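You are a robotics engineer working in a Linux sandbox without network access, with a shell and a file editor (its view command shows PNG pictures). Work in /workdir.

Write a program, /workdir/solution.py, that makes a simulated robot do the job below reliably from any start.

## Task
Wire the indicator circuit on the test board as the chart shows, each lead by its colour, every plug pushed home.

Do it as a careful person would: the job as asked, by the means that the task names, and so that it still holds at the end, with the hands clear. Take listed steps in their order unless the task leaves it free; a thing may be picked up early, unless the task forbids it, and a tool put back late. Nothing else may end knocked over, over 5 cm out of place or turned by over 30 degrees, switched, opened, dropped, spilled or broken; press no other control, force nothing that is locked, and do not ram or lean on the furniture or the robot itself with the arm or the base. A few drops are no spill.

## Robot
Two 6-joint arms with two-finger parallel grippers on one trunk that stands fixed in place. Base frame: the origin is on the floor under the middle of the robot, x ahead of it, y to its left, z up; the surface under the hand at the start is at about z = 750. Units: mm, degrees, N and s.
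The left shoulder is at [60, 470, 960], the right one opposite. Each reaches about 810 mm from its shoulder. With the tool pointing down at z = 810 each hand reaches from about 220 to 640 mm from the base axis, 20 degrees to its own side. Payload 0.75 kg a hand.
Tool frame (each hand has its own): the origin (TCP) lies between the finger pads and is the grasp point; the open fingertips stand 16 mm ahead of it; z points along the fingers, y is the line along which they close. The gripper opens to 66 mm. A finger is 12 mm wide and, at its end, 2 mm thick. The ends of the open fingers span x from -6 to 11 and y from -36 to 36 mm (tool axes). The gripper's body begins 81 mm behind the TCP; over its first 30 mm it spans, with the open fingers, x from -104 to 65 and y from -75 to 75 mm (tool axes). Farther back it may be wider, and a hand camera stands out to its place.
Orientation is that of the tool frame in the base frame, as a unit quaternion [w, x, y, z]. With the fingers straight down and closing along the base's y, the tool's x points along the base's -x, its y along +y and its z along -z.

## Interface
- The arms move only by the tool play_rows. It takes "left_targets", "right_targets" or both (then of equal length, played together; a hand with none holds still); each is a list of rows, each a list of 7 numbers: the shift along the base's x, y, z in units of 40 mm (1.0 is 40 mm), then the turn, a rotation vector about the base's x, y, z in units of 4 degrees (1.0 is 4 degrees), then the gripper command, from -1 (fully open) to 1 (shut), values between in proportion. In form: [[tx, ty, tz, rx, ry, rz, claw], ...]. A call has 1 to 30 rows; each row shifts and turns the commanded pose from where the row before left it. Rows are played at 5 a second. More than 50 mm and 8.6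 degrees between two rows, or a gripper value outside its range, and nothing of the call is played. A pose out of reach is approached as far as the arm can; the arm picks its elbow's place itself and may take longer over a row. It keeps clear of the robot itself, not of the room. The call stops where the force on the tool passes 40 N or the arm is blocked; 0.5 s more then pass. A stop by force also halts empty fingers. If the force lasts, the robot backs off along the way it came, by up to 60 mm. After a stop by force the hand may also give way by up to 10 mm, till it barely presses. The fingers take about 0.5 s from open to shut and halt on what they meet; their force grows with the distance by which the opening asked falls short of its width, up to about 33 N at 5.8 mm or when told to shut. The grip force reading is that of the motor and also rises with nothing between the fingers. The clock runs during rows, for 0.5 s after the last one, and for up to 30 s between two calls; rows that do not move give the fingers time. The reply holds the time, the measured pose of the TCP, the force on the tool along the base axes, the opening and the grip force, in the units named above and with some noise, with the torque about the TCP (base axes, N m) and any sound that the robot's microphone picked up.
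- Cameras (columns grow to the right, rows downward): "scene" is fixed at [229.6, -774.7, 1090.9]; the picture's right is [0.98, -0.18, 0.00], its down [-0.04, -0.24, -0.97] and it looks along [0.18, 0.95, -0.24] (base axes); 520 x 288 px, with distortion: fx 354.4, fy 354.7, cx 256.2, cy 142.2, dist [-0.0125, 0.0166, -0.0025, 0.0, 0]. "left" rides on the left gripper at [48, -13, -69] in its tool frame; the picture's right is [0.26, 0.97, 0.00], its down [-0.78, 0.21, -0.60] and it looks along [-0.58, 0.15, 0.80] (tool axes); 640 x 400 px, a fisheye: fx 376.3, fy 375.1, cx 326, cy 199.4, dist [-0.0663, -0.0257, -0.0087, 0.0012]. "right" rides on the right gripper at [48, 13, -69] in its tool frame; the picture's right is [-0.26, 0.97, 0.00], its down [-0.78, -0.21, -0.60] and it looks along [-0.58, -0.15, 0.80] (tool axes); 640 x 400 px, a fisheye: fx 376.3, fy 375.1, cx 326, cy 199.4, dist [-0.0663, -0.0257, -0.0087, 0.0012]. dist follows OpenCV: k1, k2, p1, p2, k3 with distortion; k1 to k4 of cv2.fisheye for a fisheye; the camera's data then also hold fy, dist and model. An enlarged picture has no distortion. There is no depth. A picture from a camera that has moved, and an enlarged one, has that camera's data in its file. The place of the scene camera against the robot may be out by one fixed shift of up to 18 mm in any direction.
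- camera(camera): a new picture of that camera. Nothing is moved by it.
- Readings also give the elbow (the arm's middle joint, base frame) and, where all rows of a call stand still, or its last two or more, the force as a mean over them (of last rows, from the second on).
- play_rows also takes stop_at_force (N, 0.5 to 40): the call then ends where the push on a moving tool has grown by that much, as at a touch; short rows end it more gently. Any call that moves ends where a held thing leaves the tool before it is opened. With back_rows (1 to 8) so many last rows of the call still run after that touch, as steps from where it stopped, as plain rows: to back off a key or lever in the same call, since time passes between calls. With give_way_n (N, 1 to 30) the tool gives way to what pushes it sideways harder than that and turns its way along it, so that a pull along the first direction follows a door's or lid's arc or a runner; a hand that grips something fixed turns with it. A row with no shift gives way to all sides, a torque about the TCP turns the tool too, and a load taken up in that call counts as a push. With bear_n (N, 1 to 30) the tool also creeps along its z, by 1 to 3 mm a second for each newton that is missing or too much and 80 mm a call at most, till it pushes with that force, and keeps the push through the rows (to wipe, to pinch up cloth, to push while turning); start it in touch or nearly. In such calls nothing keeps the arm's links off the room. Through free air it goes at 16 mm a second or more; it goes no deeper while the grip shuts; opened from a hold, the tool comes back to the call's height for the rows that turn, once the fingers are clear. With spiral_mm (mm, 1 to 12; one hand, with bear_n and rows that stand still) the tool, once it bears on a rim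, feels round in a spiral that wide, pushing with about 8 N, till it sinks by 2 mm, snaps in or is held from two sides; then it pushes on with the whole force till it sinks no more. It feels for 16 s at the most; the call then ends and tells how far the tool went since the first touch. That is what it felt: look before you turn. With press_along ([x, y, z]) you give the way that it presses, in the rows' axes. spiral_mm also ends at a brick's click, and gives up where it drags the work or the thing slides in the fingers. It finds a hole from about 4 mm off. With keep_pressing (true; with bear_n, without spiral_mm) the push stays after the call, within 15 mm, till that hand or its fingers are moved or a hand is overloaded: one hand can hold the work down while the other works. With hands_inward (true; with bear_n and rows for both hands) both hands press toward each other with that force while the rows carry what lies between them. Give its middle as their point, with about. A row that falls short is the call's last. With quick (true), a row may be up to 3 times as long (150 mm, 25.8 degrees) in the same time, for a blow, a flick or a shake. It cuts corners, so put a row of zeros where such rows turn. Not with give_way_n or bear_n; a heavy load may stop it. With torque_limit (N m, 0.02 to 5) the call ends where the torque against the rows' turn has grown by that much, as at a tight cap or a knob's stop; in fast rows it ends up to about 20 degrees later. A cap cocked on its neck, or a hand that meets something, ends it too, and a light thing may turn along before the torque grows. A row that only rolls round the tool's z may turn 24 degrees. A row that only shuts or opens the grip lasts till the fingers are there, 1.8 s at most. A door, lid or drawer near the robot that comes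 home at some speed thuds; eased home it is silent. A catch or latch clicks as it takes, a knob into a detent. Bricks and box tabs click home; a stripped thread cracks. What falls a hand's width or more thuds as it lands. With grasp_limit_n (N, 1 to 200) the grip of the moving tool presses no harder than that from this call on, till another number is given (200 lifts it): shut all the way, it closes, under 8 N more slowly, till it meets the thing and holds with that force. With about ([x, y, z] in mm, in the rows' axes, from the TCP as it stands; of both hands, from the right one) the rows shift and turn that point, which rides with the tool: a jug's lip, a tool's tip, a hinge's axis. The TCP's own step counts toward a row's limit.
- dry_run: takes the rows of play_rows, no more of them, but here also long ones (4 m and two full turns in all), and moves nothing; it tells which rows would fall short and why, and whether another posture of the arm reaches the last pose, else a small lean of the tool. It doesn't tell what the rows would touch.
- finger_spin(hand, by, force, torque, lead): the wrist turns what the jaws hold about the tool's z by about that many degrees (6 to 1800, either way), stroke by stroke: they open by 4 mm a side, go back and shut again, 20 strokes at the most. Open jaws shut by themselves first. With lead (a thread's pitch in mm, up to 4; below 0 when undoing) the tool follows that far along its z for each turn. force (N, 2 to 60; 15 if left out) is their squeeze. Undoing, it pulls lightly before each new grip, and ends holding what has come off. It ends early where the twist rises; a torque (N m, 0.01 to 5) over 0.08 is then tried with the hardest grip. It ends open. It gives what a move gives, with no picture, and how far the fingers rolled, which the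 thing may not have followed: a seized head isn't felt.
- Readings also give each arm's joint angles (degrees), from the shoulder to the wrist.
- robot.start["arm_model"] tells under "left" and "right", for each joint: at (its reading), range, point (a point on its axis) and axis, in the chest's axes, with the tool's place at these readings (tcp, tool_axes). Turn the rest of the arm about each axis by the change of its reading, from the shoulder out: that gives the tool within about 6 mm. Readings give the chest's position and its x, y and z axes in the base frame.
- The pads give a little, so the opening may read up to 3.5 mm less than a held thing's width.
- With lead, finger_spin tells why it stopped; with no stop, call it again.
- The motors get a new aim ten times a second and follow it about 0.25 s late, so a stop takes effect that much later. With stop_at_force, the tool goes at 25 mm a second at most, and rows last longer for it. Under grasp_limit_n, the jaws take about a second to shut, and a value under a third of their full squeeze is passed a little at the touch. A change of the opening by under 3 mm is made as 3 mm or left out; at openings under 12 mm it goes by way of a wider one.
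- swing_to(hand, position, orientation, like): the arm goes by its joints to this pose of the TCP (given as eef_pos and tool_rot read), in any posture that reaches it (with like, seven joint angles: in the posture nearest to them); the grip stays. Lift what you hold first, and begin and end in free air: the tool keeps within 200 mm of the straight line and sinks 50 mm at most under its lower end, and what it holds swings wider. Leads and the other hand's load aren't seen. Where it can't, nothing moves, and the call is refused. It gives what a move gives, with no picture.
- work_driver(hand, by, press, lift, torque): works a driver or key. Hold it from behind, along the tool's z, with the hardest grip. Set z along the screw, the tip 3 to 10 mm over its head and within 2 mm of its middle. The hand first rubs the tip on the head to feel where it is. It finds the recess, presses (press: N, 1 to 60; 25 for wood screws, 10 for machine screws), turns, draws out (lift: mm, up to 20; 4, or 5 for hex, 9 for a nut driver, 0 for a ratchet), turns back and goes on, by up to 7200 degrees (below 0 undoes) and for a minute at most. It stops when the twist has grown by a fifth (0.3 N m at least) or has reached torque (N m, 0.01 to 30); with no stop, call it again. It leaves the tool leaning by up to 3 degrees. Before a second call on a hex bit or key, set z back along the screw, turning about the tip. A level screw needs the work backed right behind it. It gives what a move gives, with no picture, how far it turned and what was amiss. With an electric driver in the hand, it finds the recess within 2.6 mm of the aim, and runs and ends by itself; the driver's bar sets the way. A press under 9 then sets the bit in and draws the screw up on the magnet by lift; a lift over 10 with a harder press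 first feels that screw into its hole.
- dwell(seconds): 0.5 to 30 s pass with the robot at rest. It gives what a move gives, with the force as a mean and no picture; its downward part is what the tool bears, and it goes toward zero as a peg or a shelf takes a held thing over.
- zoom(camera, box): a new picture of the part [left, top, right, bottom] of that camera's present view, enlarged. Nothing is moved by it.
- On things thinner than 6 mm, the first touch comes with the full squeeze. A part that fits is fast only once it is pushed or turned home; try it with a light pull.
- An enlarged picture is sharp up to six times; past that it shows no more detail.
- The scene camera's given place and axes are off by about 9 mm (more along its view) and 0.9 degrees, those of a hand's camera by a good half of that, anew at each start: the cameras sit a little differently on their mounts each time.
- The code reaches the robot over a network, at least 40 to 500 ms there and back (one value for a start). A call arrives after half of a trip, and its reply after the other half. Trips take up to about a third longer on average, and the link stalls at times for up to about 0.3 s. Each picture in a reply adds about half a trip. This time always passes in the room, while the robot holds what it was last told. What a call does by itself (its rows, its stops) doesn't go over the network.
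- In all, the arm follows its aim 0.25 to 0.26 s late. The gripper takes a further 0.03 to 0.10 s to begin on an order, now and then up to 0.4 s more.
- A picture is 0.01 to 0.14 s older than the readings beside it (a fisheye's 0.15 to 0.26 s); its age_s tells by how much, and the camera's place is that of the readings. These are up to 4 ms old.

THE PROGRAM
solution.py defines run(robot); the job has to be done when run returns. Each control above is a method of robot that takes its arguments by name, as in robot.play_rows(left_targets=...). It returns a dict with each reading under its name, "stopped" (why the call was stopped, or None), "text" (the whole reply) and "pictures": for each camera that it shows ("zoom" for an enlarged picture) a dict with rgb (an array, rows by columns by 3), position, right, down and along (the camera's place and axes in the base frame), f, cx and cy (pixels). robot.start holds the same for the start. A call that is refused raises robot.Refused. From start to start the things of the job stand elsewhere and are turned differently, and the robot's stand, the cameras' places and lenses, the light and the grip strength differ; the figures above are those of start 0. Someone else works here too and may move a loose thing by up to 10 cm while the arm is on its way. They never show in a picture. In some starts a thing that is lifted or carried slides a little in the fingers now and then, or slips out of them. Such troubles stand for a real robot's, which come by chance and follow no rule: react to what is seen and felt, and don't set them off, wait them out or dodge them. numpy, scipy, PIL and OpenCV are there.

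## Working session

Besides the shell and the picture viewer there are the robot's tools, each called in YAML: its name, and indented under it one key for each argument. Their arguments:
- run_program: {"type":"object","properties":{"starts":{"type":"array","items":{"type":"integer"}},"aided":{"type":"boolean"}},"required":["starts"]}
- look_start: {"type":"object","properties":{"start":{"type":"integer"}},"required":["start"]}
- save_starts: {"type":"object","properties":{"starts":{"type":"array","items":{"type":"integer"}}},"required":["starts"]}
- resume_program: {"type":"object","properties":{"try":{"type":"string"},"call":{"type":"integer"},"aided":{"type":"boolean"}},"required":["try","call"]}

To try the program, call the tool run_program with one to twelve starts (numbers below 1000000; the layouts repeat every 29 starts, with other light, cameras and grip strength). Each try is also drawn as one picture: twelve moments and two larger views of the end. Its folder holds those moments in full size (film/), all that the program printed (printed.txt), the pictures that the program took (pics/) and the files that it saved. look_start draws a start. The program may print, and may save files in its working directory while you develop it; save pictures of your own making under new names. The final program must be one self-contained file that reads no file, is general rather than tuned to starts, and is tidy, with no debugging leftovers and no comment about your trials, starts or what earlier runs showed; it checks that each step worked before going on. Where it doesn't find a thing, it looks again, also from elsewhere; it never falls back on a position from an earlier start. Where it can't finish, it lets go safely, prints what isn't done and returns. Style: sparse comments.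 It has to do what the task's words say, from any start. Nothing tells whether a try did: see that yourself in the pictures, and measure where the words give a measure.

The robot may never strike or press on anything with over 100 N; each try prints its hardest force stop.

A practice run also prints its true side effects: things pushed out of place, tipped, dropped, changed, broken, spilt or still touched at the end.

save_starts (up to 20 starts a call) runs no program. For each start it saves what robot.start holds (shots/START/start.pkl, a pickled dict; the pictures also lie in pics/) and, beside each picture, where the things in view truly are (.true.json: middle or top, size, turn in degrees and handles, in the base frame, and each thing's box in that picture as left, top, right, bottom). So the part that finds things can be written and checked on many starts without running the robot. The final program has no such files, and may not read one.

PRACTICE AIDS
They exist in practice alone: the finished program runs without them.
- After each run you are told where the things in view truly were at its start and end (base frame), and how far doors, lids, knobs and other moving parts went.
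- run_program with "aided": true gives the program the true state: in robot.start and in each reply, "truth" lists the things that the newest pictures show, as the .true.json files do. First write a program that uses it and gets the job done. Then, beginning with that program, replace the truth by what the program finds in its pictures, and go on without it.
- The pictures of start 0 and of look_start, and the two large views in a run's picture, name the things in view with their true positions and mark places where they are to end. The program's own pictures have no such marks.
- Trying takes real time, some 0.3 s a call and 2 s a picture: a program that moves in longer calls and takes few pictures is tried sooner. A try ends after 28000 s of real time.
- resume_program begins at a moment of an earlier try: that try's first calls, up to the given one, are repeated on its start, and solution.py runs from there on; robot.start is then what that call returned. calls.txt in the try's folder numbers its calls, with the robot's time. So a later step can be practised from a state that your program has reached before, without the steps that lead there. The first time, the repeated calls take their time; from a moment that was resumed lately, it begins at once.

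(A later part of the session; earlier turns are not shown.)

```bash
cd /workdir && cat src/h_hand.py
```

```text
from g_sight import *

# ---------------------------------------------------------------- taking a plug

# The middle of the pads in the tool frame, and where they go along a barrel.
PAD, HOLD = np.array([2.3, 0.0, 10.9]), -2.0
CLOSE_UP = [200, 0, 460, 260]

# The fingers lean toward the pin and may stand askew of the plug; only the first two leans do for plugging in.
Grasp = namedtuple("Grasp", "cost lean skew")
GRASPS = sorted(Grasp(cost + (skew / 13) ** 2, lean, skew) for skew in (0, 10, -10, 20, -20)
                for lean, cost in ((38, 0), (34, 1), (20, 3), (10, 3.5), (0, 4), (-10, 4.5), (-20, 5)))
BEST = GRASPS[0]


def pitch_of(plug):
    """The slope of a plug that rests on something, pin up positive; 0 for one that lies flat."""
    pitch = 90 - angle_between(plug.axis, UP)
    return pitch if abs(pitch) > 9 else 0.0


def grasp_frame(plug, grasp):
    R = attitude(heading(plug.axis) + grasp.skew, grasp.lean + pitch_of(plug), 180)
    return frame(R, plug.at(HOLD) - R @ PAD)


def opening(grasp):
    return NARROW + 0.35 * abs(grasp.skew)


def gripped(grasp):
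    """Where a grasp puts the plug in the tool frame."""
    axis = rot_y(-grasp.lean)[:, 0]
    return Plug(PAD - HOLD * axis, axis)


def hovering(T):
    return shifted(T, 25 * UP - 45 * T[:3, 2])


def can_grasp(arm, plug, grasp, margin=2.0):
    T = grasp_frame(plug, grasp)
    return (feasible(arm, [shifted(T, 3 * UP), shifted(T, 15 * UP), shifted(T, 35 * UP)], opening(grasp), margin, 1.0)
            and feasible(arm, [hovering(T)], opening(grasp), 1.0, 8.0))


def best_grasp(arm, plug, margin=4.0):
    return next((grasp for grasp in GRASPS if can_grasp(arm, plug, grasp, margin)), None)


def find_again(arm, colour, plug):
    seen = min(loose_plugs(arm.rig, arm.look(), colour), key=lambda p: np.linalg.norm(p.centre - plug.centre), default=None)
    if seen is None or np.linalg.norm((seen.centre - plug.centre)[:2]) > 45 or angle_between(seen.axis, plug.axis) > 45:
        raise Unfinished(f"a {colour} plug is no longer where it was")
    log('seen', DBG['n'], seen.centre, seen.axis, round(seen.quality, 2), tp(colour, seen.centre))  #D
    return seen


def look_closely(arm, colour, plug):
    view = arm.look(CLOSE_UP)
    for first in (True, False):
        seen = fit_loose(view, colour, plug)
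        log('close', DBG['n'], seen.centre, seen.axis, round(seen.quality, 2))  #D
        if seen.quality > 0.65:
            return seen
        if first:
            plug = find_again(arm, colour, plug)
    return plug


def touch_down(arm, point, target, floor):
    """Lowers a point of the hand over a target till the hand rests on something or the point is down at a floor."""
    heights = [arm.at(point)[2]]
    while len(heights) < 14 and heights[-1] > floor and not (len(heights) > 3 and heights[-4] - heights[-1] < 1.3):
        aside = np.clip((target - arm.at(point)) * [1, 1, 0], -1.5, 1.5)
        arm.bear(point, arm.sag(), aside - 2 * UP)
        heights.append(arm.at(point)[2])
    log('touch', np.round(np.array(heights) - floor, 1), arm.reading('ft_force'))  #D


def holding(arm):
    return arm.grip > 0.9 and 9.0 < arm.width() < 12.8


def see_load(arm, colour, view=None, known=False):
    """Measures how the plug sits in the fingers; a known seat is given up only for a clearly better fit."""
    for _ in range(2):
        view = view or arm.look(CLOSE_UP)
        load = fit_held(view, arm.mount, colour, arm.load)
        if known:
            kept = fit_held(view, arm.mount, colour, arm.load, anchored=True)
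            log('   free', seat(load).round(1), round(load.quality, 2), 'kept', round(kept.quality, 2))  #D
            load = kept if kept.quality > load.quality - 0.15 else load
        if holding(arm) and load.quality > 0.45:
            arm.load = load
            return
        log('load?', DBG['n'], arm.width(), seat(load).round(1), round(load.quality, 2))  #D
        view, arm.load = None, load if load.quality > 0.3 else arm.load
    raise Unfinished(f"a {colour} plug is not properly in the fingers")


def seat(load):
    """Where the pads are along a held barrel, how deep it lies between them, and the fingers' lean toward the pin."""
    off = load.centre - PAD
    return np.array([-off @ load.axis, off @ np.cross([0, 1, 0], load.axis), 90 - angle_between(load.axis, UP)])


def well_held(load):
    along, depth, lean = seat(load)
    return -7.5 < along < 1.5 and depth > -4.5 and 29 < lean < 48


def pinch(arm, colour, plug, grasp, sag):
    """From just over a lying plug: down to the table, shut, up a little, and a look at the grip."""
    touch_down(arm, PAD, plug.at(HOLD), plug.centre[2] - 4)
    log('down', arm.at(PAD) - plug.at(HOLD))  #D
    arm.shut()
    arm.load = gripped(grasp)
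    arm.slide(shifted(arm.pose(), 35 * UP), sag)
    see_load(arm, colour)
    log('held', DBG['n'], arm.width(), seat(arm.load).round(1), round(arm.load.quality, 2), arm.rig.robot.n)  #D


def take(arm, colour, plug):
    """Grips a loose plug by its barrel and lifts it a little."""
    use(arm.rig, arm)
    grasp = best_grasp(arm, plug)
    arm.open_to(WIDE)
    arm.travel(hovering(grasp_frame(plug, grasp)))
    plug = find_again(arm, colour, plug)
    height = 28
    for _ in range(7):
        if not can_grasp(arm, plug, grasp, 0.0):
            grasp, height = best_grasp(arm, plug, 2.0), 28
            if grasp is None:
                raise Unfinished(f"a {colour} plug has turned out of reach")
        arm.open_to(opening(grasp))
        arm.slide(shifted(grasp_frame(plug, grasp), height * UP))
        before, plug = plug, look_closely(arm, colour, plug)
        if height == 15 and np.linalg.norm((plug.centre - before.centre)[:2]) < 5 and angle_between(plug.axis, before.axis) < 9:
            arm.settle(PAD, plug.at(HOLD) + 7 * UP)
            plug = look_closely(arm, colour, plug)
            if np.linalg.norm((plug.at(HOLD) - arm.at(PAD))[:2]) < 3.5:
                log('grasp', grasp)  #D
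                return pinch(arm, colour, plug, grasp, arm.sag())
        height = 15
    raise Unfinished(f"a {colour} plug does not lie still")


def set_down(arm, place, grasp):
    """Brings the held plug to rest on the table; gives the arm's sag."""
    R = grasp_frame(place, grasp)[:3, :3]
    T = frame(R, place.centre - R @ arm.load.centre)
    T = shifted(T, max(place.centre[2] - RADIUS - apply(T, arm.load.at(np.array([TAIL, TIP])))[:, 2].min(), 0) * UP)
    arm.travel(shifted(T, 30 * UP))
    arm.slide(shifted(T, 9 * UP))
    sag = arm.sag()
    touch_down(arm, arm.load.centre, arm.at(arm.load.centre), place.centre[2] - 8)
    return sag


def lay_down(arm, place, grasp):
    sag = set_down(arm, place, grasp)
    arm.open_to(NARROW)
    arm.slide(shifted(arm.pose(), 50 * UP), sag)


def regrip(arm, colour, place, grasp):
    """Sets the held plug down and leans the barely opened fingers round it, so that its lead can't swing it away."""
    sag = set_down(arm, place, grasp)
    plug = Plug(arm.at(arm.load.centre), place.axis)
    arm.open_to(17)
    for lean in np.linspace(grasp.lean, BEST.lean, int(abs(BEST.lean - grasp.lean) / 20) + 2)[1:]:
        arm.slide(grasp_frame(plug, BEST._replace(lean=lean)), sag)
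        log('   lean', round(lean), (arm.at(PAD) - plug.at(HOLD)).round(1))  #D
    for _ in range(3):
        plug = look_closely(arm, colour, plug)
        miss = (plug.at(HOLD) - arm.at(PAD)) * [1, 1, 0]
        if np.linalg.norm(miss) < 2.5:
            break
        arm.bear(PAD, sag, miss + 2 * UP)
    pinch(arm, colour, plug, BEST, sag)


# ---------------------------------------------------------------- plugging in

# Where to feel for a socket, along and across the camera's line of sight; along it the pin's place is less sure.
DABS = 1.6 * np.array([[0, 0, 0], [0, 0, 0], [1, 0, 0], [-1, 0, 0], [0, 1, 0], [0, -1, 0], [2, 0, 0], [-2, 0, 0]])
# Tilts, ahead and aside, to try on a pin that binds.
ROCKING = np.array([[0, 0], [2, 0], [-2, 0], [0, 2], [0, -2], [4, 1], [-4, -1], [2, -2], [-2, 2], [6, 0], [-6, 0]])


def plugging_frame(load, socket, azimuth, height):
    """The tool frame that has the held plug upright, its tip at a height over a socket."""
    R = attitude(azimuth, angle_between(load.axis, UP))
    R = aligning(R @ load.axis, -UP) @ R
    return frame(R, socket + height * UP - R @ load.at(TIP))


def backed(T, distance, rise=0.0):
    return shifted(T, rise * UP - distance * unit(T[:3, 2] * [1, 1, 0]))


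def plugging_azimuth(arm, load, index, margin=3.0):
    """The handiest way to face a socket with a held plug; None if this arm can't."""
    rig = arm.rig
    for azimuth in sorted(range(-30, 56, 5), key=lambda a: abs(a - 8)):
        azimuth = azimuth * arm.side + rig.state[3]
        home = plugging_frame(load, rig.socket(index), azimuth, FACE - TIP)
        if feasible(arm, [home, shifted(home, 35 * UP), backed(home, 70, 28)], NARROW, margin, 1.0):
            return azimuth
    return None


def check_load(arm, colour, known=True):
    """Looks at the board and the held plug together and gives the plug's place."""
    see_load(arm, colour, take_bearings(arm, CLOSE_UP)[0], known)
    report(arm, colour, arm.load)  #D
    along, _, lean = seat(arm.load)
    if not (-10 < along < 3.5 and 24 < lean < 56):
        raise Unfinished(f"a {colour} plug has slid in the fingers")
    return arm.load.moved(arm.pose())


def gap_of(arm, index):
    """How far the held plug's barrel is from a socket, by the readings."""
    return arm.at(arm.load.at(FACE))[2] - arm.rig.socket(index)[2]


def still_upright(arm, colour, index):
    """Looks at the plug as it bears on the board: it may have slid along the fingers, but not have tipped or strayed."""
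    log('   read gap', round(gap_of(arm, index), 1))  #D
    load = fit_held(take_bearings(arm, CLOSE_UP)[0], arm.mount, colour, arm.load, anchored=True, bare=False)
    report(arm, colour, load)  #D
    if not holding(arm):
        raise Unfinished(f"a {colour} plug has slipped from the fingers")
    if load.quality < 0.4:
        return False
    arm.load = load
    return np.linalg.norm((arm.at(load.at(TIP)) - arm.rig.socket(index))[:2]) < 7


def line_up(arm, colour, index, azimuth):
    """Brings the pin's tip a little over a socket, the plug upright."""
    for height in (12, 9, 9):
        arm.slide(plugging_frame(arm.load, arm.rig.socket(index), azimuth, height))
        plug = check_load(arm, colour)
        miss = plug.at(TIP) - arm.rig.socket(index)
        if np.linalg.norm(miss[:2]) < 4 and 5 < miss[2] < 16 and angle_between(plug.axis, -UP) < 2:
            break


def dab(arm, spot, sag):
    """Sets the pin down on a spot and pushes harder as long as it gives; tells whether it sinks in."""
    tip = arm.load.at(TIP)
    for step in range(4):
        miss = spot + 3.5 * UP - arm.at(tip)
        if step and np.linalg.norm(miss[:2]) < 0.8 and abs(miss[2]) < 1.5:
            break
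        arm.bear(tip, sag, miss)
        if step and arm.at(tip)[2] > spot[2] + 2:
            sag = (sag + arm.sag()) / 2
    trace = [arm.at(tip) - spot]  #D
    arm.bear(tip, sag, spot - 0.5 * UP - arm.at(tip), -2 * UP)
    depth = spot[2] - arm.at(tip)[2]
    for force in (5, 7, 9, 11):
        trace.append(arm.at(tip) - spot)  #D
        arm.bear(tip, sag, force=-force * UP)
        before, depth = depth, spot[2] - arm.at(tip)[2]
        if depth > 4 or depth < min(before + 0.6, 0.8):
            break
    log('   dab', *[t.round(1) for t in trace], (arm.at(tip) - spot).round(1))  #D
    return depth > 4


def find_hole(arm, colour, index, azimuth, sag):
    """Dabs the pin on and round a socket's place. The first miss shows how far along the line of sight the tip is."""
    for count, offset in enumerate(DABS @ rot_z(azimuth).T):
        if dab(arm, arm.rig.socket(index) + offset, sag):
            return True
        if count % 4 == 0 and not still_upright(arm, colour, index):
            break
        if count == 0:
            tip = arm.load.at(TIP)
            sight = unit(tip - arm.mount[:3, 3])
            farther = (arm.rig.socket(index) - arm.at(tip))[2] / (arm.pose()[2, :3] @ sight)
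            log('   farther', round(farther, 1))  #D
            arm.load = arm.load.moved(frame(p=np.clip(0.6 * farther, -2.5, 2.5) * sight))
    return False


def press_home(arm, colour, index, azimuth, sag):
    """Pushes the plug down, rocking it ever farther while it binds, till its barrel rests on the socket."""
    upright = plugging_frame(arm.load, STILL, azimuth, 0)[:3, :3]
    ahead, aside = rot_z(azimuth).T[:2]
    best, stalls, looks, home = np.zeros(2), 0, 0, False
    gap = gap_of(arm, index)
    for _ in range(40):
        tilt = np.clip(best + ROCKING[stalls], -7, 7)
        lean = tilt[0] * ahead + tilt[1] * aside
        force = 0.5 * lean - (10 if gap > 8.5 and not stalls else min(14 + stalls, 19)) * UP
        spin = turn_of(turn(np.cross(UP, lean)) @ upright @ arm.pose()[:3, :3].T)
        arm.bear(arm.load.at(TIP - 3), sag, force=force, spin=spin)
        before, gap = gap, gap_of(arm, index)
        log('   press', tilt, round(-force[2]), 'gap', round(gap, 1), (arm.at(arm.load.at(TIP)) - arm.rig.socket(index))[:2].round(1), turn_of(arm.pose()[:3, :3] @ upright.T).round(1), arm.reading('ft_force'), sound(arm.rig))  #D
        best, stalls = (tilt, 0) if gap < before - 0.7 else (best, stalls + 1)
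        if gap < HOME and stalls or gap < -1 or stalls == len(ROCKING):
            if not still_upright(arm, colour, index):
                break
            gap, looks, stalls = gap_of(arm, index), looks + 1, 0
            home = gap < HOME
            if home or looks == 3:
                break
    arm.bear(PAD, sag)
    return home


def draw_out(arm, index, sag):
    """Pulls the held plug straight up out of a socket."""
    for pull in range(4, 27, 2):
        if gap_of(arm, index) > 8:
            break
        arm.bear(arm.load.at(TIP - 3), sag, force=pull * UP)
    arm.slide(shifted(arm.pose(), max(26 - gap_of(arm, index), 0) * UP), sag)


def let_go(arm, colour, index):
    """Leaves a plug in its socket and looks back at it."""
    rig = arm.rig
    rig.seated[index] = colour
    arm.open_to(NARROW + 3)
    arm.slide(backed(arm.pose(), 75, 25))
    view = take_bearings(arm, box_round(arm, rig.socket(index) + 12 * UP, 90))[0]
    if standing_gap(view, colour, rig.socket(index)) is None and inspect_socket(rig, index, colour) is None:
        del rig.seated[index]
        raise Unfinished(f"a {colour} plug did not stay in its socket")


def plug_in(arm, colour, index):
    """Brings the held plug in from the front, under any leads that arch there, pushes it home and lets go."""
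    rig = arm.rig
    azimuth = plugging_azimuth(arm, arm.load, index, 1.0)
    if azimuth is None:
        raise Unfinished(f"a {colour} plug sits awkwardly in the fingers")
    DBG['i'] = index  #D
    arm.travel(backed(plugging_frame(arm.load, rig.socket(index), azimuth, 16), 65))
    for _ in range(3):
        check_load(arm, colour, known=False)
        line_up(arm, colour, index, azimuth)
        sag = arm.sag()
        if find_hole(arm, colour, index, azimuth, sag) and press_home(arm, colour, index, azimuth, sag):
            return let_go(arm, colour, index)
        log('!! again', rig.robot.n)  #D
        draw_out(arm, index, sag)
        arm.slide(backed(plugging_frame(arm.load, rig.socket(index), azimuth, 16), 50))
    raise Unfinished(f"a {colour} plug would not go into its socket")


def unplug(rig, index, gap):
    """Takes a standing plug out of its socket; gives the arm that holds it."""
    colour, load = rig.seated.pop(index), gripped(BEST)
    DBG['i'] = index  #D
    for arm in sorted(rig.arms, key=lambda arm: arm.side * rig.socket(index)[1]):
        azimuth = plugging_azimuth(arm, load, index)
        if azimuth is not None:
            break
    else:
        raise Unfinished(f"a {colour} plug can't be reached in its socket")
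    use(rig, arm)
    arm.open_to(NARROW + 3)
    T = plugging_frame(load, rig.socket(index), azimuth, FACE - TIP + gap)
    arm.travel(backed(T, 70, 20))
    for distance, rise in ((30, 8), (12, 5), (0, 3)):
        take_bearings(arm, CLOSE_UP)
        arm.slide(backed(T, distance, rise))
    arm.settle(PAD, apply(T, PAD))
    sag = arm.sag()
    arm.shut()
    arm.load = Plug(rig.socket(index) + (FACE + gap) * UP, -UP).moved(inverse(arm.pose()))
    draw_out(arm, index, sag)
    arm.slide(backed(arm.pose(), 65, 5))
    see_load(arm, colour)
    return arm
```

```bash
cd /workdir && cat src/i_job.py src/d_plug.py
```

```text
from h_hand import *

# ---------------------------------------------------------------- planning

# How far across the table a lead reaches from its socket, and from its other plug.
SPAN, LENGTH = 290.0, 370.0
# Costs, on the grasps' scale, of a plug that has to change hands and of one that can't be taken.
RELAY, STUCK = 9.0, 25.0


def way_for(rig, plug, index):
    """The cost of taking a loose plug to a socket, and the arm that begins; None if neither can."""
    ways = [(STUCK, None)]
    for arm in rig.arms:
        grasp = best_grasp(arm, plug)
        if grasp is not None:
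            azimuth = plugging_azimuth(arm, gripped(BEST), index)
            ways.append((grasp.cost + (RELAY if azimuth is None else 0.08 * abs(azimuth - 8 * arm.side)), arm))
    return min(ways, key=lambda way: way[0])


def swung(plug, angle):
    return Plug(plug.centre, rot_z(angle) @ plug.axis)


def dragged(plug, socket):
    """How a plug is likely to lie once the other end of its lead is in a socket."""
    out = (plug.centre - socket) * [1, 1, 0]
    if np.linalg.norm(out) < SPAN:
        return Plug(plug.centre, plug.axis + unit(out))
    return Plug(plug.centre - out + SPAN * unit(out), out)


def sequel_cost(rig, other, socket, index):
    """What it means for a lead's other plug, bound for a second socket, if the first goes into this one."""
    span = np.linalg.norm((other.centre - socket)[:2])
    left = dragged(other, socket)
    return (way_for(rig, left, index)[0] + 0.04 * max(210 - span, 0) + 0.01 * max(span - SPAN, 0)
            + 0.2 * max(apply(inverse(rig.board()), left.centre)[0] + 85, 0))


def resting_places(rig, start, anchor, reach, clutter, turns=(0,)):
    """Places (cost, plug) on the table for a plug that is now at start, at about a reach from its lead's other end."""
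    places = []
    for x in np.arange(-220, -99, 20):
        for y in np.arange(-240, 341, 20):
            spot = apply(rig.board(), [x, y, TABLE + RADIUS - SOCKET_HEIGHT])
            out = (spot - anchor) * [1, 1, 0]
            stretch = np.linalg.norm(out) - reach
            if -(90 if reach < SPAN else 200) < stretch < (35 if reach < SPAN else 150):
                crowding = sum(weight * max(room - np.linalg.norm((spot - point)[:2]), 0) for point, room, weight in clutter)
                cost = 0.01 * np.linalg.norm(spot - start) + 0.02 * abs(stretch) + crowding
                places += [(cost + (turned / 40) ** 2, swung(Plug(spot, out), turned)) for turned in turns]
    return sorted(places, key=lambda place: place[0])


def laying_grasp(arm, place):
    """The grasp in which an arm can lay its plug at a place, as nearly flat as may be; None if it can't."""
    grasps = [Grasp(abs(extra) / 12, seat(arm.load)[2] + extra, 0) for extra in (0, -12, 12, -24)]
    return next((grasp for grasp in grasps if can_grasp(arm, place, grasp)), None)


class Wiring:
    """Works through the chart lead by lead, looking again after whatever goes amiss."""

    def __init__(self, rig, chart):
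        self.rig, self.chart = rig, chart
        self.loose = survey(rig, {colour: 2 for colour in chart})
        self.stale = {colour for colour, plugs in self.loose.items() if len(plugs) < 2}
        self.setbacks = dict.fromkeys(chart, 0)
        self.missed = []

    def free(self, colour):
        return [index for index in self.chart[colour] if index not in self.rig.seated]

    def next_colour(self):
        """A begun lead first, then the one nearest to the board; a lead that gives trouble waits."""
        def rank(colour):
            depth = np.mean([plug.centre[0] for plug in self.loose[colour]] or [0.0])
            return self.setbacks[colour] // 3, len(self.free(colour)), -depth

        return min((c for c in self.chart if self.free(c) and self.setbacks[c] < 9), key=rank, default=None)

    def places(self, arm, colour, turns=(0,), pull=0.0, shunned=()):
        """Where the plug that an arm holds may be laid; with a pull, so that a loose other end is drawn along."""
        rig, start = self.rig, arm.pose()[:3, 3]
        clutter = [(spot, 45, 0.2) for spot in shunned]
        for other, plugs in self.loose.items():
            if other != colour and self.free(other):
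                ends = [plug.centre for plug in plugs]
                clutter += [(end, 60, 0.2) for end in ends]
                clutter += [(point, 40, 0.03) for point in (spaced(*ends, 11)[1:-1] if len(ends) == 2 else ())]
        ends = [(rig.socket(index), SPAN - 30) for index in self.chart[colour] if index in rig.seated]
        ends += [(plug.centre, LENGTH + pull) for plug in self.loose[colour]]
        anchor, reach = ends[0] if ends else (apply(rig.board(), [0, 0, 0]), LENGTH + pull)
        return resting_places(rig, start, anchor, reach, clutter, turns)

    def put_down(self, arm, colour, pull=0.0):
        """Lays the plug that an arm holds where it can best be taken to a socket, however it swings."""
        best = None
        for cost, place in self.places(arm, colour, pull=pull):
            if best is not None and cost > best[0] - 1:
                break
            grasp = laying_grasp(arm, place)
            if grasp is not None:
                cost += grasp.cost + min(np.mean([way_for(self.rig, swung(place, angle), index)[0] for angle in (-30, 30)])
                                         for index in self.free(colour))
                if best is None or cost < best[0]:
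                    best = cost, place, grasp
        if best is None:
            raise Unfinished(f"there is no place to lay a {colour} plug")
        log('== put down', colour, arm.name, best[1].centre.round(), round(heading(best[1].axis)), round(best[0], 1), self.rig.robot.n)  #D
        lay_down(arm, *best[1:])
        self.loose[colour].append(best[1])

    def make_ready(self, arm, colour):
        """Regrips the held plug on the table till it sits in the fingers as plugging in needs it."""
        tried = []
        while not well_held(arm.load) and len(tried) < 3:
            places = self.places(arm, colour, range(-75, 76, 15), shunned=tried)
            place = next((p for _, p in places if can_grasp(arm, p, BEST, 5.0) and laying_grasp(arm, p)), None)
            if place is None:
                return
            log('== regrip', colour, place.centre.round(), round(heading(place.axis)), self.rig.robot.n)  #D
            tried.append(place.centre)
            regrip(arm, colour, place, laying_grasp(arm, place))

    def moves(self, colour):
        """Ways (cost, plug, socket, arm) to go on with a lead; a plug that was missed before counts against them."""
        rig, free, plugs = self.rig, self.free(colour), self.loose[colour]
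        for plug in plugs:
            misses = sum(np.linalg.norm(plug.centre - spot) < 25 for spot in self.missed)
            for index in free:
                cost, arm = way_for(rig, plug, index)
                cost += sum(sequel_cost(rig, other, rig.socket(index), sum(free) - index) for other in plugs if other is not plug)
                if arm is not None and misses < 3:
                    yield cost + 6 * misses, plug, index, arm

    def advance(self, colour):
        """One move with a lead: an end into its socket, or to a handier place, or out again to free the other."""
        rig, free = self.rig, self.free(colour)
        if colour in self.stale:
            self.loose[colour] = survey(rig, {colour: len(free)}, [plug.centre for plug in self.loose[colour]])[colour]
        self.stale.add(colour)
        plugs = self.loose[colour]
        log('plugs', colour, [(p.centre.round().tolist(), round(heading(p.axis)), round(float(p.quality), 2)) for p in plugs])  #D
        cost, plug, index, arm = min(self.moves(colour), key=lambda move: move[0], default=(None,) * 4)
        if plug is None:
            if len(free) == 2:
                raise Unfinished(f"no {colour} plug can be reached")
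            log('== unplug', colour, rig.robot.n)  #D
            self.setbacks[colour] += 1
            return self.put_down(unplug(rig, sum(self.chart[colour]) - free[0], 0.0), colour, pull=150)
        log('==', colour, plug.centre.round(), round(heading(plug.axis)), index, arm.name, round(cost, 1), rig.robot.n)  #D
        stuck = len(plugs) < len(free) or cost > STUCK
        self.missed.append(plug.centre)
        plugs.remove(plug)
        try:
            take(arm, colour, plug)
        except (Unfinished, Stopped):
            plugs += [] if holding(arm) else [plug]
            raise
        self.missed.pop()
        if stuck or plugging_azimuth(arm, gripped(BEST), index) is None:
            self.setbacks[colour] += 0.5
            return self.put_down(arm, colour, 120 * stuck)
        self.make_ready(arm, colour)
        self.loose[colour] = [dragged(other, rig.socket(index)) for other in plugs]
        plug_in(arm, colour, index)

    def inspect(self):
        """Checks every plugged socket; plugs that stand proud are put in anew. Tells whether all was well."""
        sound = True
        for index, colour in sorted(self.rig.seated.items()):
            gap = inspect_socket(self.rig, index, colour)
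            if gap is not None and gap < HOME:
                continue
            log('!! inspect', index, colour, gap)  #D
            sound = False
            self.stale.add(colour)
            if gap is None:
                del self.rig.seated[index]
            else:
                self.attempt(colour, lambda: plug_in(unplug(self.rig, index, gap), colour, index))
        return sound

    def attempt(self, colour, step):
        try:
            step()
        except (Unfinished, Stopped) as trouble:
            log('!!', colour, trouble, self.rig.robot.n)  #D
            self.setbacks[colour] += 1
            for arm in self.rig.arms:
                self.recover(arm, colour)

    def recover(self, arm, colour):
        """Gets a hand empty and clear of the work."""
        if arm.parked():
            return
        try:
            if holding(arm) and arm.load is not None:
                rise(arm)
                self.put_down(arm, colour)
        except (Unfinished, Stopped) as trouble:
            log('!! in recovery', trouble)  #D
            pass
        withdraw(arm)

    def work(self):
        for _ in range(4):
            while (colour := self.next_colour()) is not None:
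                self.attempt(colour, lambda: self.advance(colour))
            if self.inspect():
                return


def rise(arm):
    """Up and back from the board, by the shortest way."""
    T = arm.pose()
    near = apply(inverse(arm.rig.board()), T[:3, 3])[0] > -70
    arm.slide(shifted(T, 25 * UP))
    if near:
        arm.slide(shifted(T, 30 * UP - 60 * arm.rig.board()[:3, 0]))


def withdraw(arm):
    """Lets go and takes the hand to its resting place."""
    for _ in range(3):
        try:
            arm.open_to(NARROW + 3)
            if arm.pose()[2, 3] < SOCKET_HEIGHT + 70:
                rise(arm)
            arm.park()
            return
        except Stopped:
            continue


def run(robot):
    rig = Rig(robot)
    rig = begin(robot)  #D
    chart = None
    try:
        find_board(rig)
        chart = read_chart(rig)
        Wiring(rig, chart).work()
    except (Unfinished, Stopped, robot.Refused) as trouble:
        print(f"Stopped early: {trouble}.")
    except Exception:  #D
        import traceback; traceback.print_exc(); log(traceback.format_exc())  #D
    for arm in rig.arms:
        withdraw(arm)
    missing = [f"{colour} in socket {i + 1}" for colour, pair in (chart or {}).items() for i in pair if i not in rig.seated]
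    if chart is None or missing:
        print("Not done:", ", ".join(missing) + " (counted from the left)" if chart else "no lead is wired")
    finish(rig)  #D
from c_board import *

# ---------------------------------------------------------------- the plugs

COLOURS = ("red", "yellow", "green", "blue")
RADIUS, PIN_RADIUS = 6.04, 1.66
# Along the plug's axis from the middle of its barrel, the pin ahead.
TAIL, BACK, FACE, TIP = -23.3, -13.15, 13.0, 26.85


def balanced(view):
    """The picture with its colour cast taken out."""
    rgb = blur(view.rgb, 0.7)
    few = rgb[::4, ::4].reshape(-1, 3)
    top = few.max(1)
    pale = few[(few.min(1) > 0.6 * top) & (top > 0.5 * np.percentile(top, 95)) & (top < 250)]
    if len(pale) < 100:
        return rgb
    cast = np.median(pale / pale.mean(1, keepdims=True), 0)
    return rgb / cast.astype(np.float32)


def tint(rgb, colour):
    """How strongly each pixel shows a lead's colour, in grey levels."""
    r, g, b = np.moveaxis(rgb, -1, 0)
    if colour == "red":
        value = r - np.maximum(g, b) - 1.5 * np.maximum(g - b, 0)
    elif colour == "yellow":
        value = np.minimum(r, g) - b - np.maximum(np.maximum(r - g, 0.9 * g - r), 0)
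    elif colour == "green":
        value = g - 0.5 * (np.maximum(r, b) + r) - 2 * np.maximum(b - 0.85 * g, 0)
    else:
        value = b - 0.5 * (np.maximum(r, g) + r) - 2 * np.maximum(g - 0.8 * b, 0)
    return np.maximum(value, 0).astype(np.float32)


def colour_mask(rgb, colour, share=0.2):
    value = tint(rgb, colour)
    return ((value > share * rgb.max(-1)) & (value > 12)).astype(np.uint8)


def disc(size):
    return cv2.getStructuringElement(cv2.MORPH_ELLIPSE, (int(size) | 1, int(size) | 1))


def other_leads(rgb, colour, margin):
    """Where leads of the other colours show."""
    others = np.max([colour_mask(rgb, other, 0.3) for other in COLOURS if other != colour], 0)
    return cv2.dilate(cv2.morphologyEx(others, cv2.MORPH_OPEN, disc(2)), disc(2 * margin))


def whole_mask(rgb, colour, crossing, mm):
    """What has a colour, with highlights and crossing leads bridged; mm is a millimetre in pixels."""
    mask = colour_mask(rgb, colour)
    mask |= colour_mask(rgb, colour, 0.1) & cv2.dilate(mask, disc(12 * mm)) & (rgb.max(-1) > 190)
    bridged = cv2.morphologyEx(mask, cv2.MORPH_CLOSE, disc(11 * mm)) & crossing
    return cv2.morphologyEx(mask | bridged, cv2.MORPH_CLOSE, disc(max(3 * mm, 3)))


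class Plug:
    def __init__(self, centre, axis, quality=0.0):
        self.centre, self.axis, self.quality = np.asarray(centre, float), unit(axis), quality

    def at(self, along):
        return self.centre + np.multiply.outer(along, self.axis)

    def moved(self, T):
        return Plug(apply(T, self.centre), T[:3, :3] @ self.axis, self.quality)

    def varied(self, basis, x):
        """Shifted by x[:3] and tipped by x[3:5] degrees toward the last two axes of a basis."""
        return Plug(self.centre + basis @ x[:3], self.axis + basis[:, 1:] @ np.radians(x[3:5]))

    def basis(self, up):
        aside = unit(np.cross(up, self.axis))
        return np.stack([self.axis, aside, np.cross(self.axis, aside)], 1)


class Silhouette:
    """Pieces of the outline of a plug that is given in the camera's frame."""

    def __init__(self, plug):
        self.plug = plug
        across = (plug.centre @ plug.axis) * plug.axis - plug.centre
        self.distance = np.linalg.norm(across)
        self.toward = across / self.distance
        self.aside = np.cross(plug.axis, self.toward)

    def flanks(self, along, radius, weight=1.0):
        along, radius, weight = (np.tile(v, 2) for v in np.broadcast_arrays(along, radius, weight))
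        side = np.repeat([1.0, -1.0], len(along) // 2)[:, None]
        cos = np.minimum(radius[:, None] / self.distance, 0.99)
        normal = cos * self.toward + side * np.sqrt(1 - cos ** 2) * self.aside
        return self.plug.at(along) + radius[:, None] * normal, np.tile(self.plug.axis, (len(side), 1)), normal, weight

    def rim(self, along, radius, across, weight=1.0):
        ahead = np.sign(along) * self.plug.axis
        u = np.concatenate([across, np.negative(across)])[:, None]
        depth = np.sqrt(1 - u ** 2) * np.sign(self.plug.at(along) @ ahead)
        points = self.plug.at(along) + radius * (u * self.aside + depth * self.toward)
        return points, np.tile(self.aside, (len(u), 1)), np.tile(ahead, (len(u), 1)), np.full(len(u), weight)

    def body(self, gripped=1.0, front=1.0):
        along = np.linspace(-11.6, 12.1, 12)
        return joined(self.flanks(along, RADIUS, np.where(np.abs(along) < 9, gripped, 1.0)),
                      self.rim(FACE, RADIUS, np.linspace(0.4, 0.8, 5), front),
                      self.rim(BACK, RADIUS, np.linspace(0.72, 0.84, 3)),
                      self.flanks(np.linspace(-15.8, -22.3, 5), np.linspace(3.54, 2.8, 5)))

    def pin(self):
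        return joined(self.flanks(np.linspace(16.5, 24.5, 8), PIN_RADIUS), self.rim(TIP - 0.2, 0.8, [0.15, 0.45]))


def joined(*parts):
    return [np.concatenate(part) for part in zip(*parts)]


def fineness(view, plug):
    return float(np.clip(view.focal[0] / np.linalg.norm(plug.centre) / 3.0, 1.0, 4.0))


def fit_lying(view, value, hidden, guess, up):
    """Refines a loose plug, given in the camera's frame, on the tint of its colour."""
    basis = guess.basis(up)
    level = max(np.percentile(sample(value, view.project(guess.at(np.linspace(-12, 12, 25)))[None]), 70), 12.0)
    body = Trace(view, value, lambda x: Silhouette(guess.varied(basis, x)).body(), 0.2 * level,
                 scale=fineness(view, guess), hidden=hidden)
    reaches = np.array([6, 4, 2.5, 2]) * np.clip(view.focal[0] / np.linalg.norm(guess.centre) / 2, 1, [1.8, 1.5, 1, 1])
    plug = guess.varied(basis, fit([body], np.zeros(5), [8, 8, 8, 25, 10], reaches)[0])
    ends = sample(value, view.project(plug.at(np.array([[-16.0, -19, -22], [19, 22, 25]])))) > 0.4 * level
    plug.quality = body.matched(1.0).sum() / max(body.seen.sum(), 0.65 * len(body.seen))
    plug.quality *= 0.7 + 0.3 * (ends[0].mean() - ends[1].mean())
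    return plug


def find_plugs(view, colour, likely):
    """The loose plugs of one colour in a picture, in the base frame, surest first."""
    pose, rgb = view.pose, balanced(view)
    mm = view.focal[0] / max(pose[2, 3] - TABLE, 90)
    value, crossing = tint(rgb, colour), other_leads(rgb, colour, 1 + 0.4 * mm)
    mask = whole_mask(rgb, colour, crossing, mm) * (view.hidden < 0.5)
    depth, hidden = cv2.distanceTransform(mask, cv2.DIST_L2, 5), np.maximum(view.hidden, crossing)
    up = pose[2, :3]

    def on_table(px):
        rays = view.rays(px)
        return rays * np.clip((TABLE + RADIUS - pose[2, 3]) / np.minimum(rays @ up, -0.05), 60, 900)[..., None]

    found, done = [], np.zeros(mask.shape, bool)
    peaks = np.argwhere((depth >= cv2.dilate(depth, np.ones((7, 7)))) & (depth > 2.5))[:, ::-1]
    for u, v in sorted(peaks.tolist(), key=lambda p: -depth[p[1], p[0]]):
        if done[v, u]:
            continue
        point = on_table(np.array([u, v], float))
        nearer = RADIUS * view.focal[0] / np.linalg.norm(point) / depth[v, u]
        if not 0.45 < nearer < 1.8 or not likely(apply(pose, point * min(1.0, 1.1 * nearer))):
            continue
        labels = cv2.connectedComponents((depth > 0.72 * depth[v, u]).astype(np.uint8))[1]
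        blob = labels == labels[v, u]
        done |= blob
        spots = on_table(np.argwhere(blob)[:, ::-1].astype(float))
        if len(spots) < 5:
            continue
        middle = spots.mean(0)
        axis = np.linalg.svd(spots - middle, full_matrices=False)[2][0]
        best = max((fit_lying(view, value, hidden, Plug(middle * share + way * axis, way * axis), up)
                    for share in {1.0, min(1.0, round(1.1 * nearer, 1))} for way in (1, -1)),
                   key=lambda plug: plug.quality).moved(pose)
        if best.quality > 0.55 and all(np.linalg.norm(best.centre - other.centre) > 10 for other in found):
            found.append(best)
    return sorted(found, key=lambda plug: -plug.quality)


class CloseUp:
    """A near view in which to refine a plug of one colour; to_camera is from the frame the plug is given in."""

    def __init__(self, view, to_camera, colour, guess, gripped=1.0, bare=True):
        self.view, self.to_camera, self.gripped, self.bare = view, to_camera, gripped, bare
        rgb = balanced(view)
        self.scale = fineness(view, guess.moved(to_camera))
        self.purity = blur(tint(rgb, colour) / (rgb.max(2) + 15), 0.5 * self.scale)
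        self.shade = np.log(rgb + 20)
        self.hidden = (other_leads(rgb, colour, 1.5 * self.scale) * (gripped == 1)).astype(np.float32)

    def refine(self, guess, up, spread, tries):
        basis, spread = guess.basis(up), np.array(spread, float)

        def outline(x):
            return Silhouette(guess.varied(basis, x).moved(self.to_camera))

        body = Trace(self.view, self.purity, lambda x: outline(x).body(self.gripped, 1.0 if self.bare else 0.3), 0.08,
                     scale=self.scale, hidden=self.hidden)
        pin = Trace(self.view, self.shade, lambda x: outline(x).pin(), 0.2, scale=self.scale, hidden=self.hidden)
        x = max(tries, key=lambda x: body.step(x, 2.5) - 0.02 * np.sum(np.square(x / spread)))
        x, _ = fit([body], x, spread, [4, 3, 2], np.zeros(5))
        x, _ = fit([body, pin] if self.bare else [body], x, spread, [2, 1.5, 1.2], np.zeros(5))
        plug = guess.varied(basis, x)
        plug.quality, plug.merit = body.share(1.0), np.mean([body.share(limit) for limit in (0.25, 0.4, 0.6, 1.0)])
        return plug

    def deepen(self, plug, up, spread):
        """The best of the fits that start nearer and farther along the line of sight, which one view tells worst."""
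        sight = unit(plug.centre - inverse(self.to_camera)[:3, 3])
        tries = variations((-0.75, 0, 0.75), (-0.4, 0, 0.4))
        fits = [self.refine(Plug(plug.centre + by * sight, plug.axis), up, spread, tries) for by in (-3, 0, 3, 6)]
        return self.refine(max(fits, key=lambda fitted: fitted.merit), up, spread, [np.zeros(5)])


def variations(along, aside, tipped=(0,)):
    return [np.array([a, b, 0, 0, c]) for a in along for b in aside for c in tipped]


def fit_held(view, mount, colour, guess, anchored=False, bare=True):
    """The plug between the fingers, in the tool frame; an anchored one may only have slid along its axis."""
    normal = unit(np.cross([0.0, 1.0, 0.0], guess.axis))
    near = CloseUp(view, inverse(mount), colour, guess, 0.3, bare)
    if anchored:
        return near.refine(guess, normal, [4, 0.8, 0.15, 2, 0.4], variations(np.arange(-8, 4.1, 0.75), (-0.7, 0, 0.7)))
    spread = [8, 0.8, 2.5, 2, 12]
    tries = variations(np.arange(-15, 15.1, 0.75), (-0.7, 0, 0.7), range(-24, 25, 12))
    return near.deepen(near.refine(guess, normal, spread, tries), normal, spread)


def fit_loose(view, colour, guess):
    """The plug that lies near a guess."""
    near = CloseUp(view, inverse(view.pose), colour, guess)
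    return near.refine(guess, UP, [8, 8, 4, 12, 8], variations(np.arange(-7, 7.1), np.arange(-6, 6.1)))


def fit_standing(view, colour, socket):
    """The plug that stands in a socket."""
    guess, toward = Plug(socket + FACE * UP, -UP), unit((view.pose[:3, 3] - socket) * [1, 1, 0])
    near = CloseUp(view, inverse(view.pose), colour, guess, bare=False)
    return near.refine(guess, toward, [8, 2, 0.5, 3, 1], variations(np.arange(-13, 2.1), np.arange(-2, 2.1)))
```

```bash
cd /workdir && cat dev/dbg.py dev/build.py dev/lay.py dev/plan.py dev/replay.py dev/ctx.py dev/v.py; ls runs | tail -20; ls runs/032_start19 | head -30; du -sh runs; df -h . | tail -1
```

```text
import pickle, time
np.set_printoptions(precision=2, suppress=True, linewidth=200)
DBG = dict(n=0, truth=None)
_locate = Arm.locate
def _pic(self, box=None):
    robot = self.rig.robot
    r = robot.camera(camera=self.name) if box is None else robot.zoom(camera=self.name, box=[int(v) for v in box])
    p = r["pictures"][self.name if box is None else "zoom"]
    v = View(p); DBG['n'] += 1; v.n = DBG['n']; DBG['truth'] = r.get('truth')
    d = dict(p); d['rgb'] = cv2.imencode('.png', np.asarray(p['rgb']), [cv2.IMWRITE_PNG_COMPRESSION, 1])[1]; d.update(truth=r.get('truth'), arm=self.name, mount=self.mount, pose=self.pose(), width=self.width(), state=self.rig.state.copy(),
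                          seated=dict(self.rig.seated), load=None if self.load is None else (self.load.centre, self.load.axis), read=self.read())
    pickle.dump(d, open('v%03d.pkl' % v.n, 'wb'))
    return v
Arm.picture = _pic
def tp(colour, near=None):
    th = DBG['truth']
    if th is None: return None
    th = th['things'] if isinstance(th, dict) else th
    P = [(np.array(t['centre']), t['tilt']) for t in th if t['name'] == colour + ' plug']
    return P if near is None or not P else min(P, key=lambda p: np.linalg.norm(p[0] - near))
LENS = {}; CAP = 1150
class Counted:
    def __init__(s, r, n=0): s.r, s.n, s.start, s.Refused, s.rig, s.ctx = r, n, r.start, r.Refused, None, {}
    def __getattr__(s, name):
        f = getattr(s.r, name)
        def call(**k):
            if s.n == CAP: s.n += 1; log('!! cap'); raise s.Refused('cap')
            out = f(**k); s.n += 1
            if s.rig is not None and name == 'play_rows':
                g = s.rig
                s.ctx[s.n] = dict(state=g.state.copy(), doubt=g.doubt.astype(np.float32), seated=dict(g.seated), n=DBG['n'],
                    arms=[dict(lens=LENS[a.name], name=a.name, side=a.side, errors=a.errors, mount=a.mount, command=a.command, grip=a.grip, drift=a.drift.copy(), push=a.push, trim=a.trim,
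                               load=None if a.load is None else (a.load.centre, a.load.axis)) for a in g.arms])
            return out
        return call
    def save(s): pickle.dump(s.ctx, open('ctx.pkl', 'wb'))
def begin(robot):
    if 'CTX' not in globals():
        robot = Counted(robot); robot.rig = Rig(robot)
        for k in ('left', 'right'): LENS[k] = {a: b for a, b in robot.start['pictures'][k].items() if a != 'rgb'}
        return robot.rig
    import base64
    n, c = pickle.loads(base64.b64decode(CTX)); robot = Counted(robot, n)
    g = robot.rig = Rig.__new__(Rig); g.robot, g.reply, g.state, g.doubt, g.seated, g.arms = robot, robot.start, c['state'], c['doubt'].astype(float), c['seated'], []
    DBG['n'] = c['n']
    for d in c['arms']:
        a = Arm.__new__(Arm); a.__dict__.update(d); a.rig = g; LENS[a.name] = d['lens']; a.lens = View(dict(d['lens'], rgb=np.zeros((400, 640, 3), np.uint8))); a.load = d['load'] and Plug(*d['load']); g.arms.append(a)
    return g
LOG = []; SEEN = [None]; CAL = []
def log(*a, end='\n'):
    LOG.append(' '.join(map(str, a)) + end)
def sound(rig):
    return [l for l in rig.reply['text'].split('\n') if 'sound' in l.lower() or 'click' in l.lower()] or ''
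def report(arm, colour, load):
    s = SEEN[0]; p = load.moved(arm.pose()); o = arm.rig.socket(DBG['i']); t = tp(colour, p.centre)
    if t and s: CAL.append((colour, arm.name, DBG['i'], DBG['n'], p.centre - o, p.axis, t[0], t[1], load.centre, load.axis, load is arm.load))
    log(DBG['n'], f'c{arm.rig.robot.n}', 'tip', (p.at(TIP) - o).round(1), 'mid', (p.centre - o)[:2].round(1), 'load', load.centre.round(1), round(angle_between(load.axis, UP), 1), round(load.quality, 2),
        s and f'{s.matched:.0f}/{s.expected:.0f}', t and (t[0].astype(int).tolist(), t[1]))
def finish(rig):
    rig.robot.save(); open('log.txt', 'w').write(''.join(LOG)); pickle.dump(CAL, open('cal.pkl', 'wb'))
    print('seated', len(rig.seated), 'troubles', sum(l[:2] == '!!' for l in LOG), 'relays', sum(l[:6] == '== put' for l in LOG), 'regrips', sum(l[:9] == '== regrip' for l in LOG), 'calls', rig.robot.n)
import sys,glob,re
# build.py final | build.py [extra files]
final=sys.argv[1:]==['final']
out=[]
for f in sorted(glob.glob('/workdir/src/?_*.py')):
    t=re.sub(r'^from [a-z]_\w+ import \*\n+','',open(f).read(),flags=re.M)
    if final: t=re.sub(r'^.*#D\n','',t,flags=re.M)
    out.append(t.strip('\n'))
if not final:
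    for f in ['/workdir/dev/dbg.py']+sys.argv[1:]: out.append(open(f).read().strip('\n'))
open('/workdir/solution.py','w').write('\n\n\n'.join(out)+'\n')
compile(open('/workdir/solution.py').read(),'s','exec')
from util import *; from d_plug import *
L=pickle.load(open('L.pkl','rb')); ims=[]
for s in map(int,sys.argv[1:]):
    d=pickle.load(open(f'../shots/{s}/start.pkl','rb'))
    x,y=np.meshgrid(np.arange(540,220,-1.),np.arange(340,-340,-1.),indexing='ij'); P=np.stack([x,y+L[s]['board'][1]+30,753+0*x],-1)
    best=None
    for h in ('left','right'):
        v=View(d['pictures'][h]); px=v.pixels(P); M=inverse(tool_of(d,h))@v.pose; v.hidden=finger_mask(v,M,d[h+'_gripper_width'],0)
        ok=v.shows(px); im=sample(v.rgb,px)*v.inside(px)[...,None]
        sc=ok[60:290,120:560].mean()
        if best is None or sc>best[0]: best=sc,im
    im=big(best[1].astype(np.uint8))[:,80:600].copy(); cv2.putText(im,str(s),(4,22),0,.8,(255,0,255),2); ims.append(im)
cv2.imwrite('/workdir/view/a.png',mont(ims,3))
from util import *; from i_job import *; import time, pickle
L=pickle.load(open('/workdir/dev/L.pkl','rb'))
class R: start=pickle.load(open('/workdir/shots/0/start.pkl','rb'))
chart=dict(red=[0,4],green=[1,3],blue=[2,7],yellow=[5,6])
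for s in map(int,sys.argv[1:]) if sys.argv[1:] else L:
    rig=Rig(R); by=min((-30,20,68,-80,-125),key=lambda y:abs(y-L[s]['board'][1])); rig.state[:2]=523,by
    W=Wiring.__new__(Wiring); W.rig,W.chart,W.missed=rig,chart,[]; W.loose={c:[Plug([p[0],p[1],756],[a[0],a[1],0]) for p,a in P] for c,P in L[s]['plugs'].items()}
    out=[]; t=time.time()
    for c in COLOURS:
        m=min(W.moves(c),key=lambda m:m[0],default=None)
        out.append(f"{c[0]}:"+('none' if m is None else f"{m[0]:.0f} {'L' if m[1] is W.loose[c][0] else 'R'}{m[2]}{m[3].name[0]} {best_grasp(m[3],m[1])[1:]}"))
    print(s,by,' | '.join(out),round(time.time()-t,1))
from util import *; from i_job import *
def rig_at(run,call):
    C=pickle.load(open(rundir(run)+'/ctx.pkl','rb')); c=C[call]
    g=Rig.__new__(Rig); g.state,g.doubt,g.seated,g.arms=c['state'],c['doubt'],c['seated'],[]
    for d in c['arms']:
        a=Arm.__new__(Arm); a.__dict__.update(d); a.rig=g; a.load=d['load'] and Plug(*d['load']); a.read=(lambda a=a:a.command); a.width=lambda:66.; g.arms.append(a)
    return g,C
# ctx.py RUN CALL -> dev/ctx_.py
from util import *
import base64
run=rundir(sys.argv[1]); n=int(sys.argv[2]); C=pickle.load(open(run+'/ctx.pkl','rb'))
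assert n in C,[k for k in C if abs(k-n)<8]
open('/workdir/dev/ctx_.py','w').write('CTX=%r\n'%base64.b64encode(pickle.dumps((n,C[n]))))
# v.py RUN n1 n2 ... : montage of saved views (gamma lifted)
from util import *
run=rundir(sys.argv[1]); ims=[]
args=sys.argv[2:]; cols=3
if args[0].startswith('c'): cols=int(args[0][1:]); args=args[1:]
for n in args:
    d=loadpic(f'{run}/v{int(n):03d}.pkl'); im=big(np.uint8((d['rgb']/255.)**.7*255))
    if im.shape[0]>400: im=cv2.resize(im,None,fx=400/im.shape[0],fy=400/im.shape[0],interpolation=cv2.INTER_AREA)
    cv2.putText(im,n,(4,18),0,.6,(0,255,255),2); ims.append(im)
cv2.imwrite('/workdir/view/a.png',mont(ims,cols))
030_start2
030_start3
030_start4
030_start5
031_start1
031_start4
031_start5
031_start7
032_start1
032_start10
032_start15
032_start16
032_start19
032_start2
032_start22
032_start24
032_start27
032_start4
032_start5
032_start7
cal.pkl
calls.txt
ctx.pkl
film
film.png
log.txt
pics
printed.txt
solution.py
v001.pkl
v002.pkl
v003.pkl
v004.pkl
v005.pkl
v006.pkl
v007.pkl
v008.pkl
v009.pkl
v010.pkl
v011.pkl
v012.pkl
v013.pkl
v014.pkl
v015.pkl
v016.pkl
v017.pkl
v018.pkl
v019.pkl
v020.pkl
v021.pkl
5.7G	runs
/dev/vda        252G  7.2G   74G   9% /
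```

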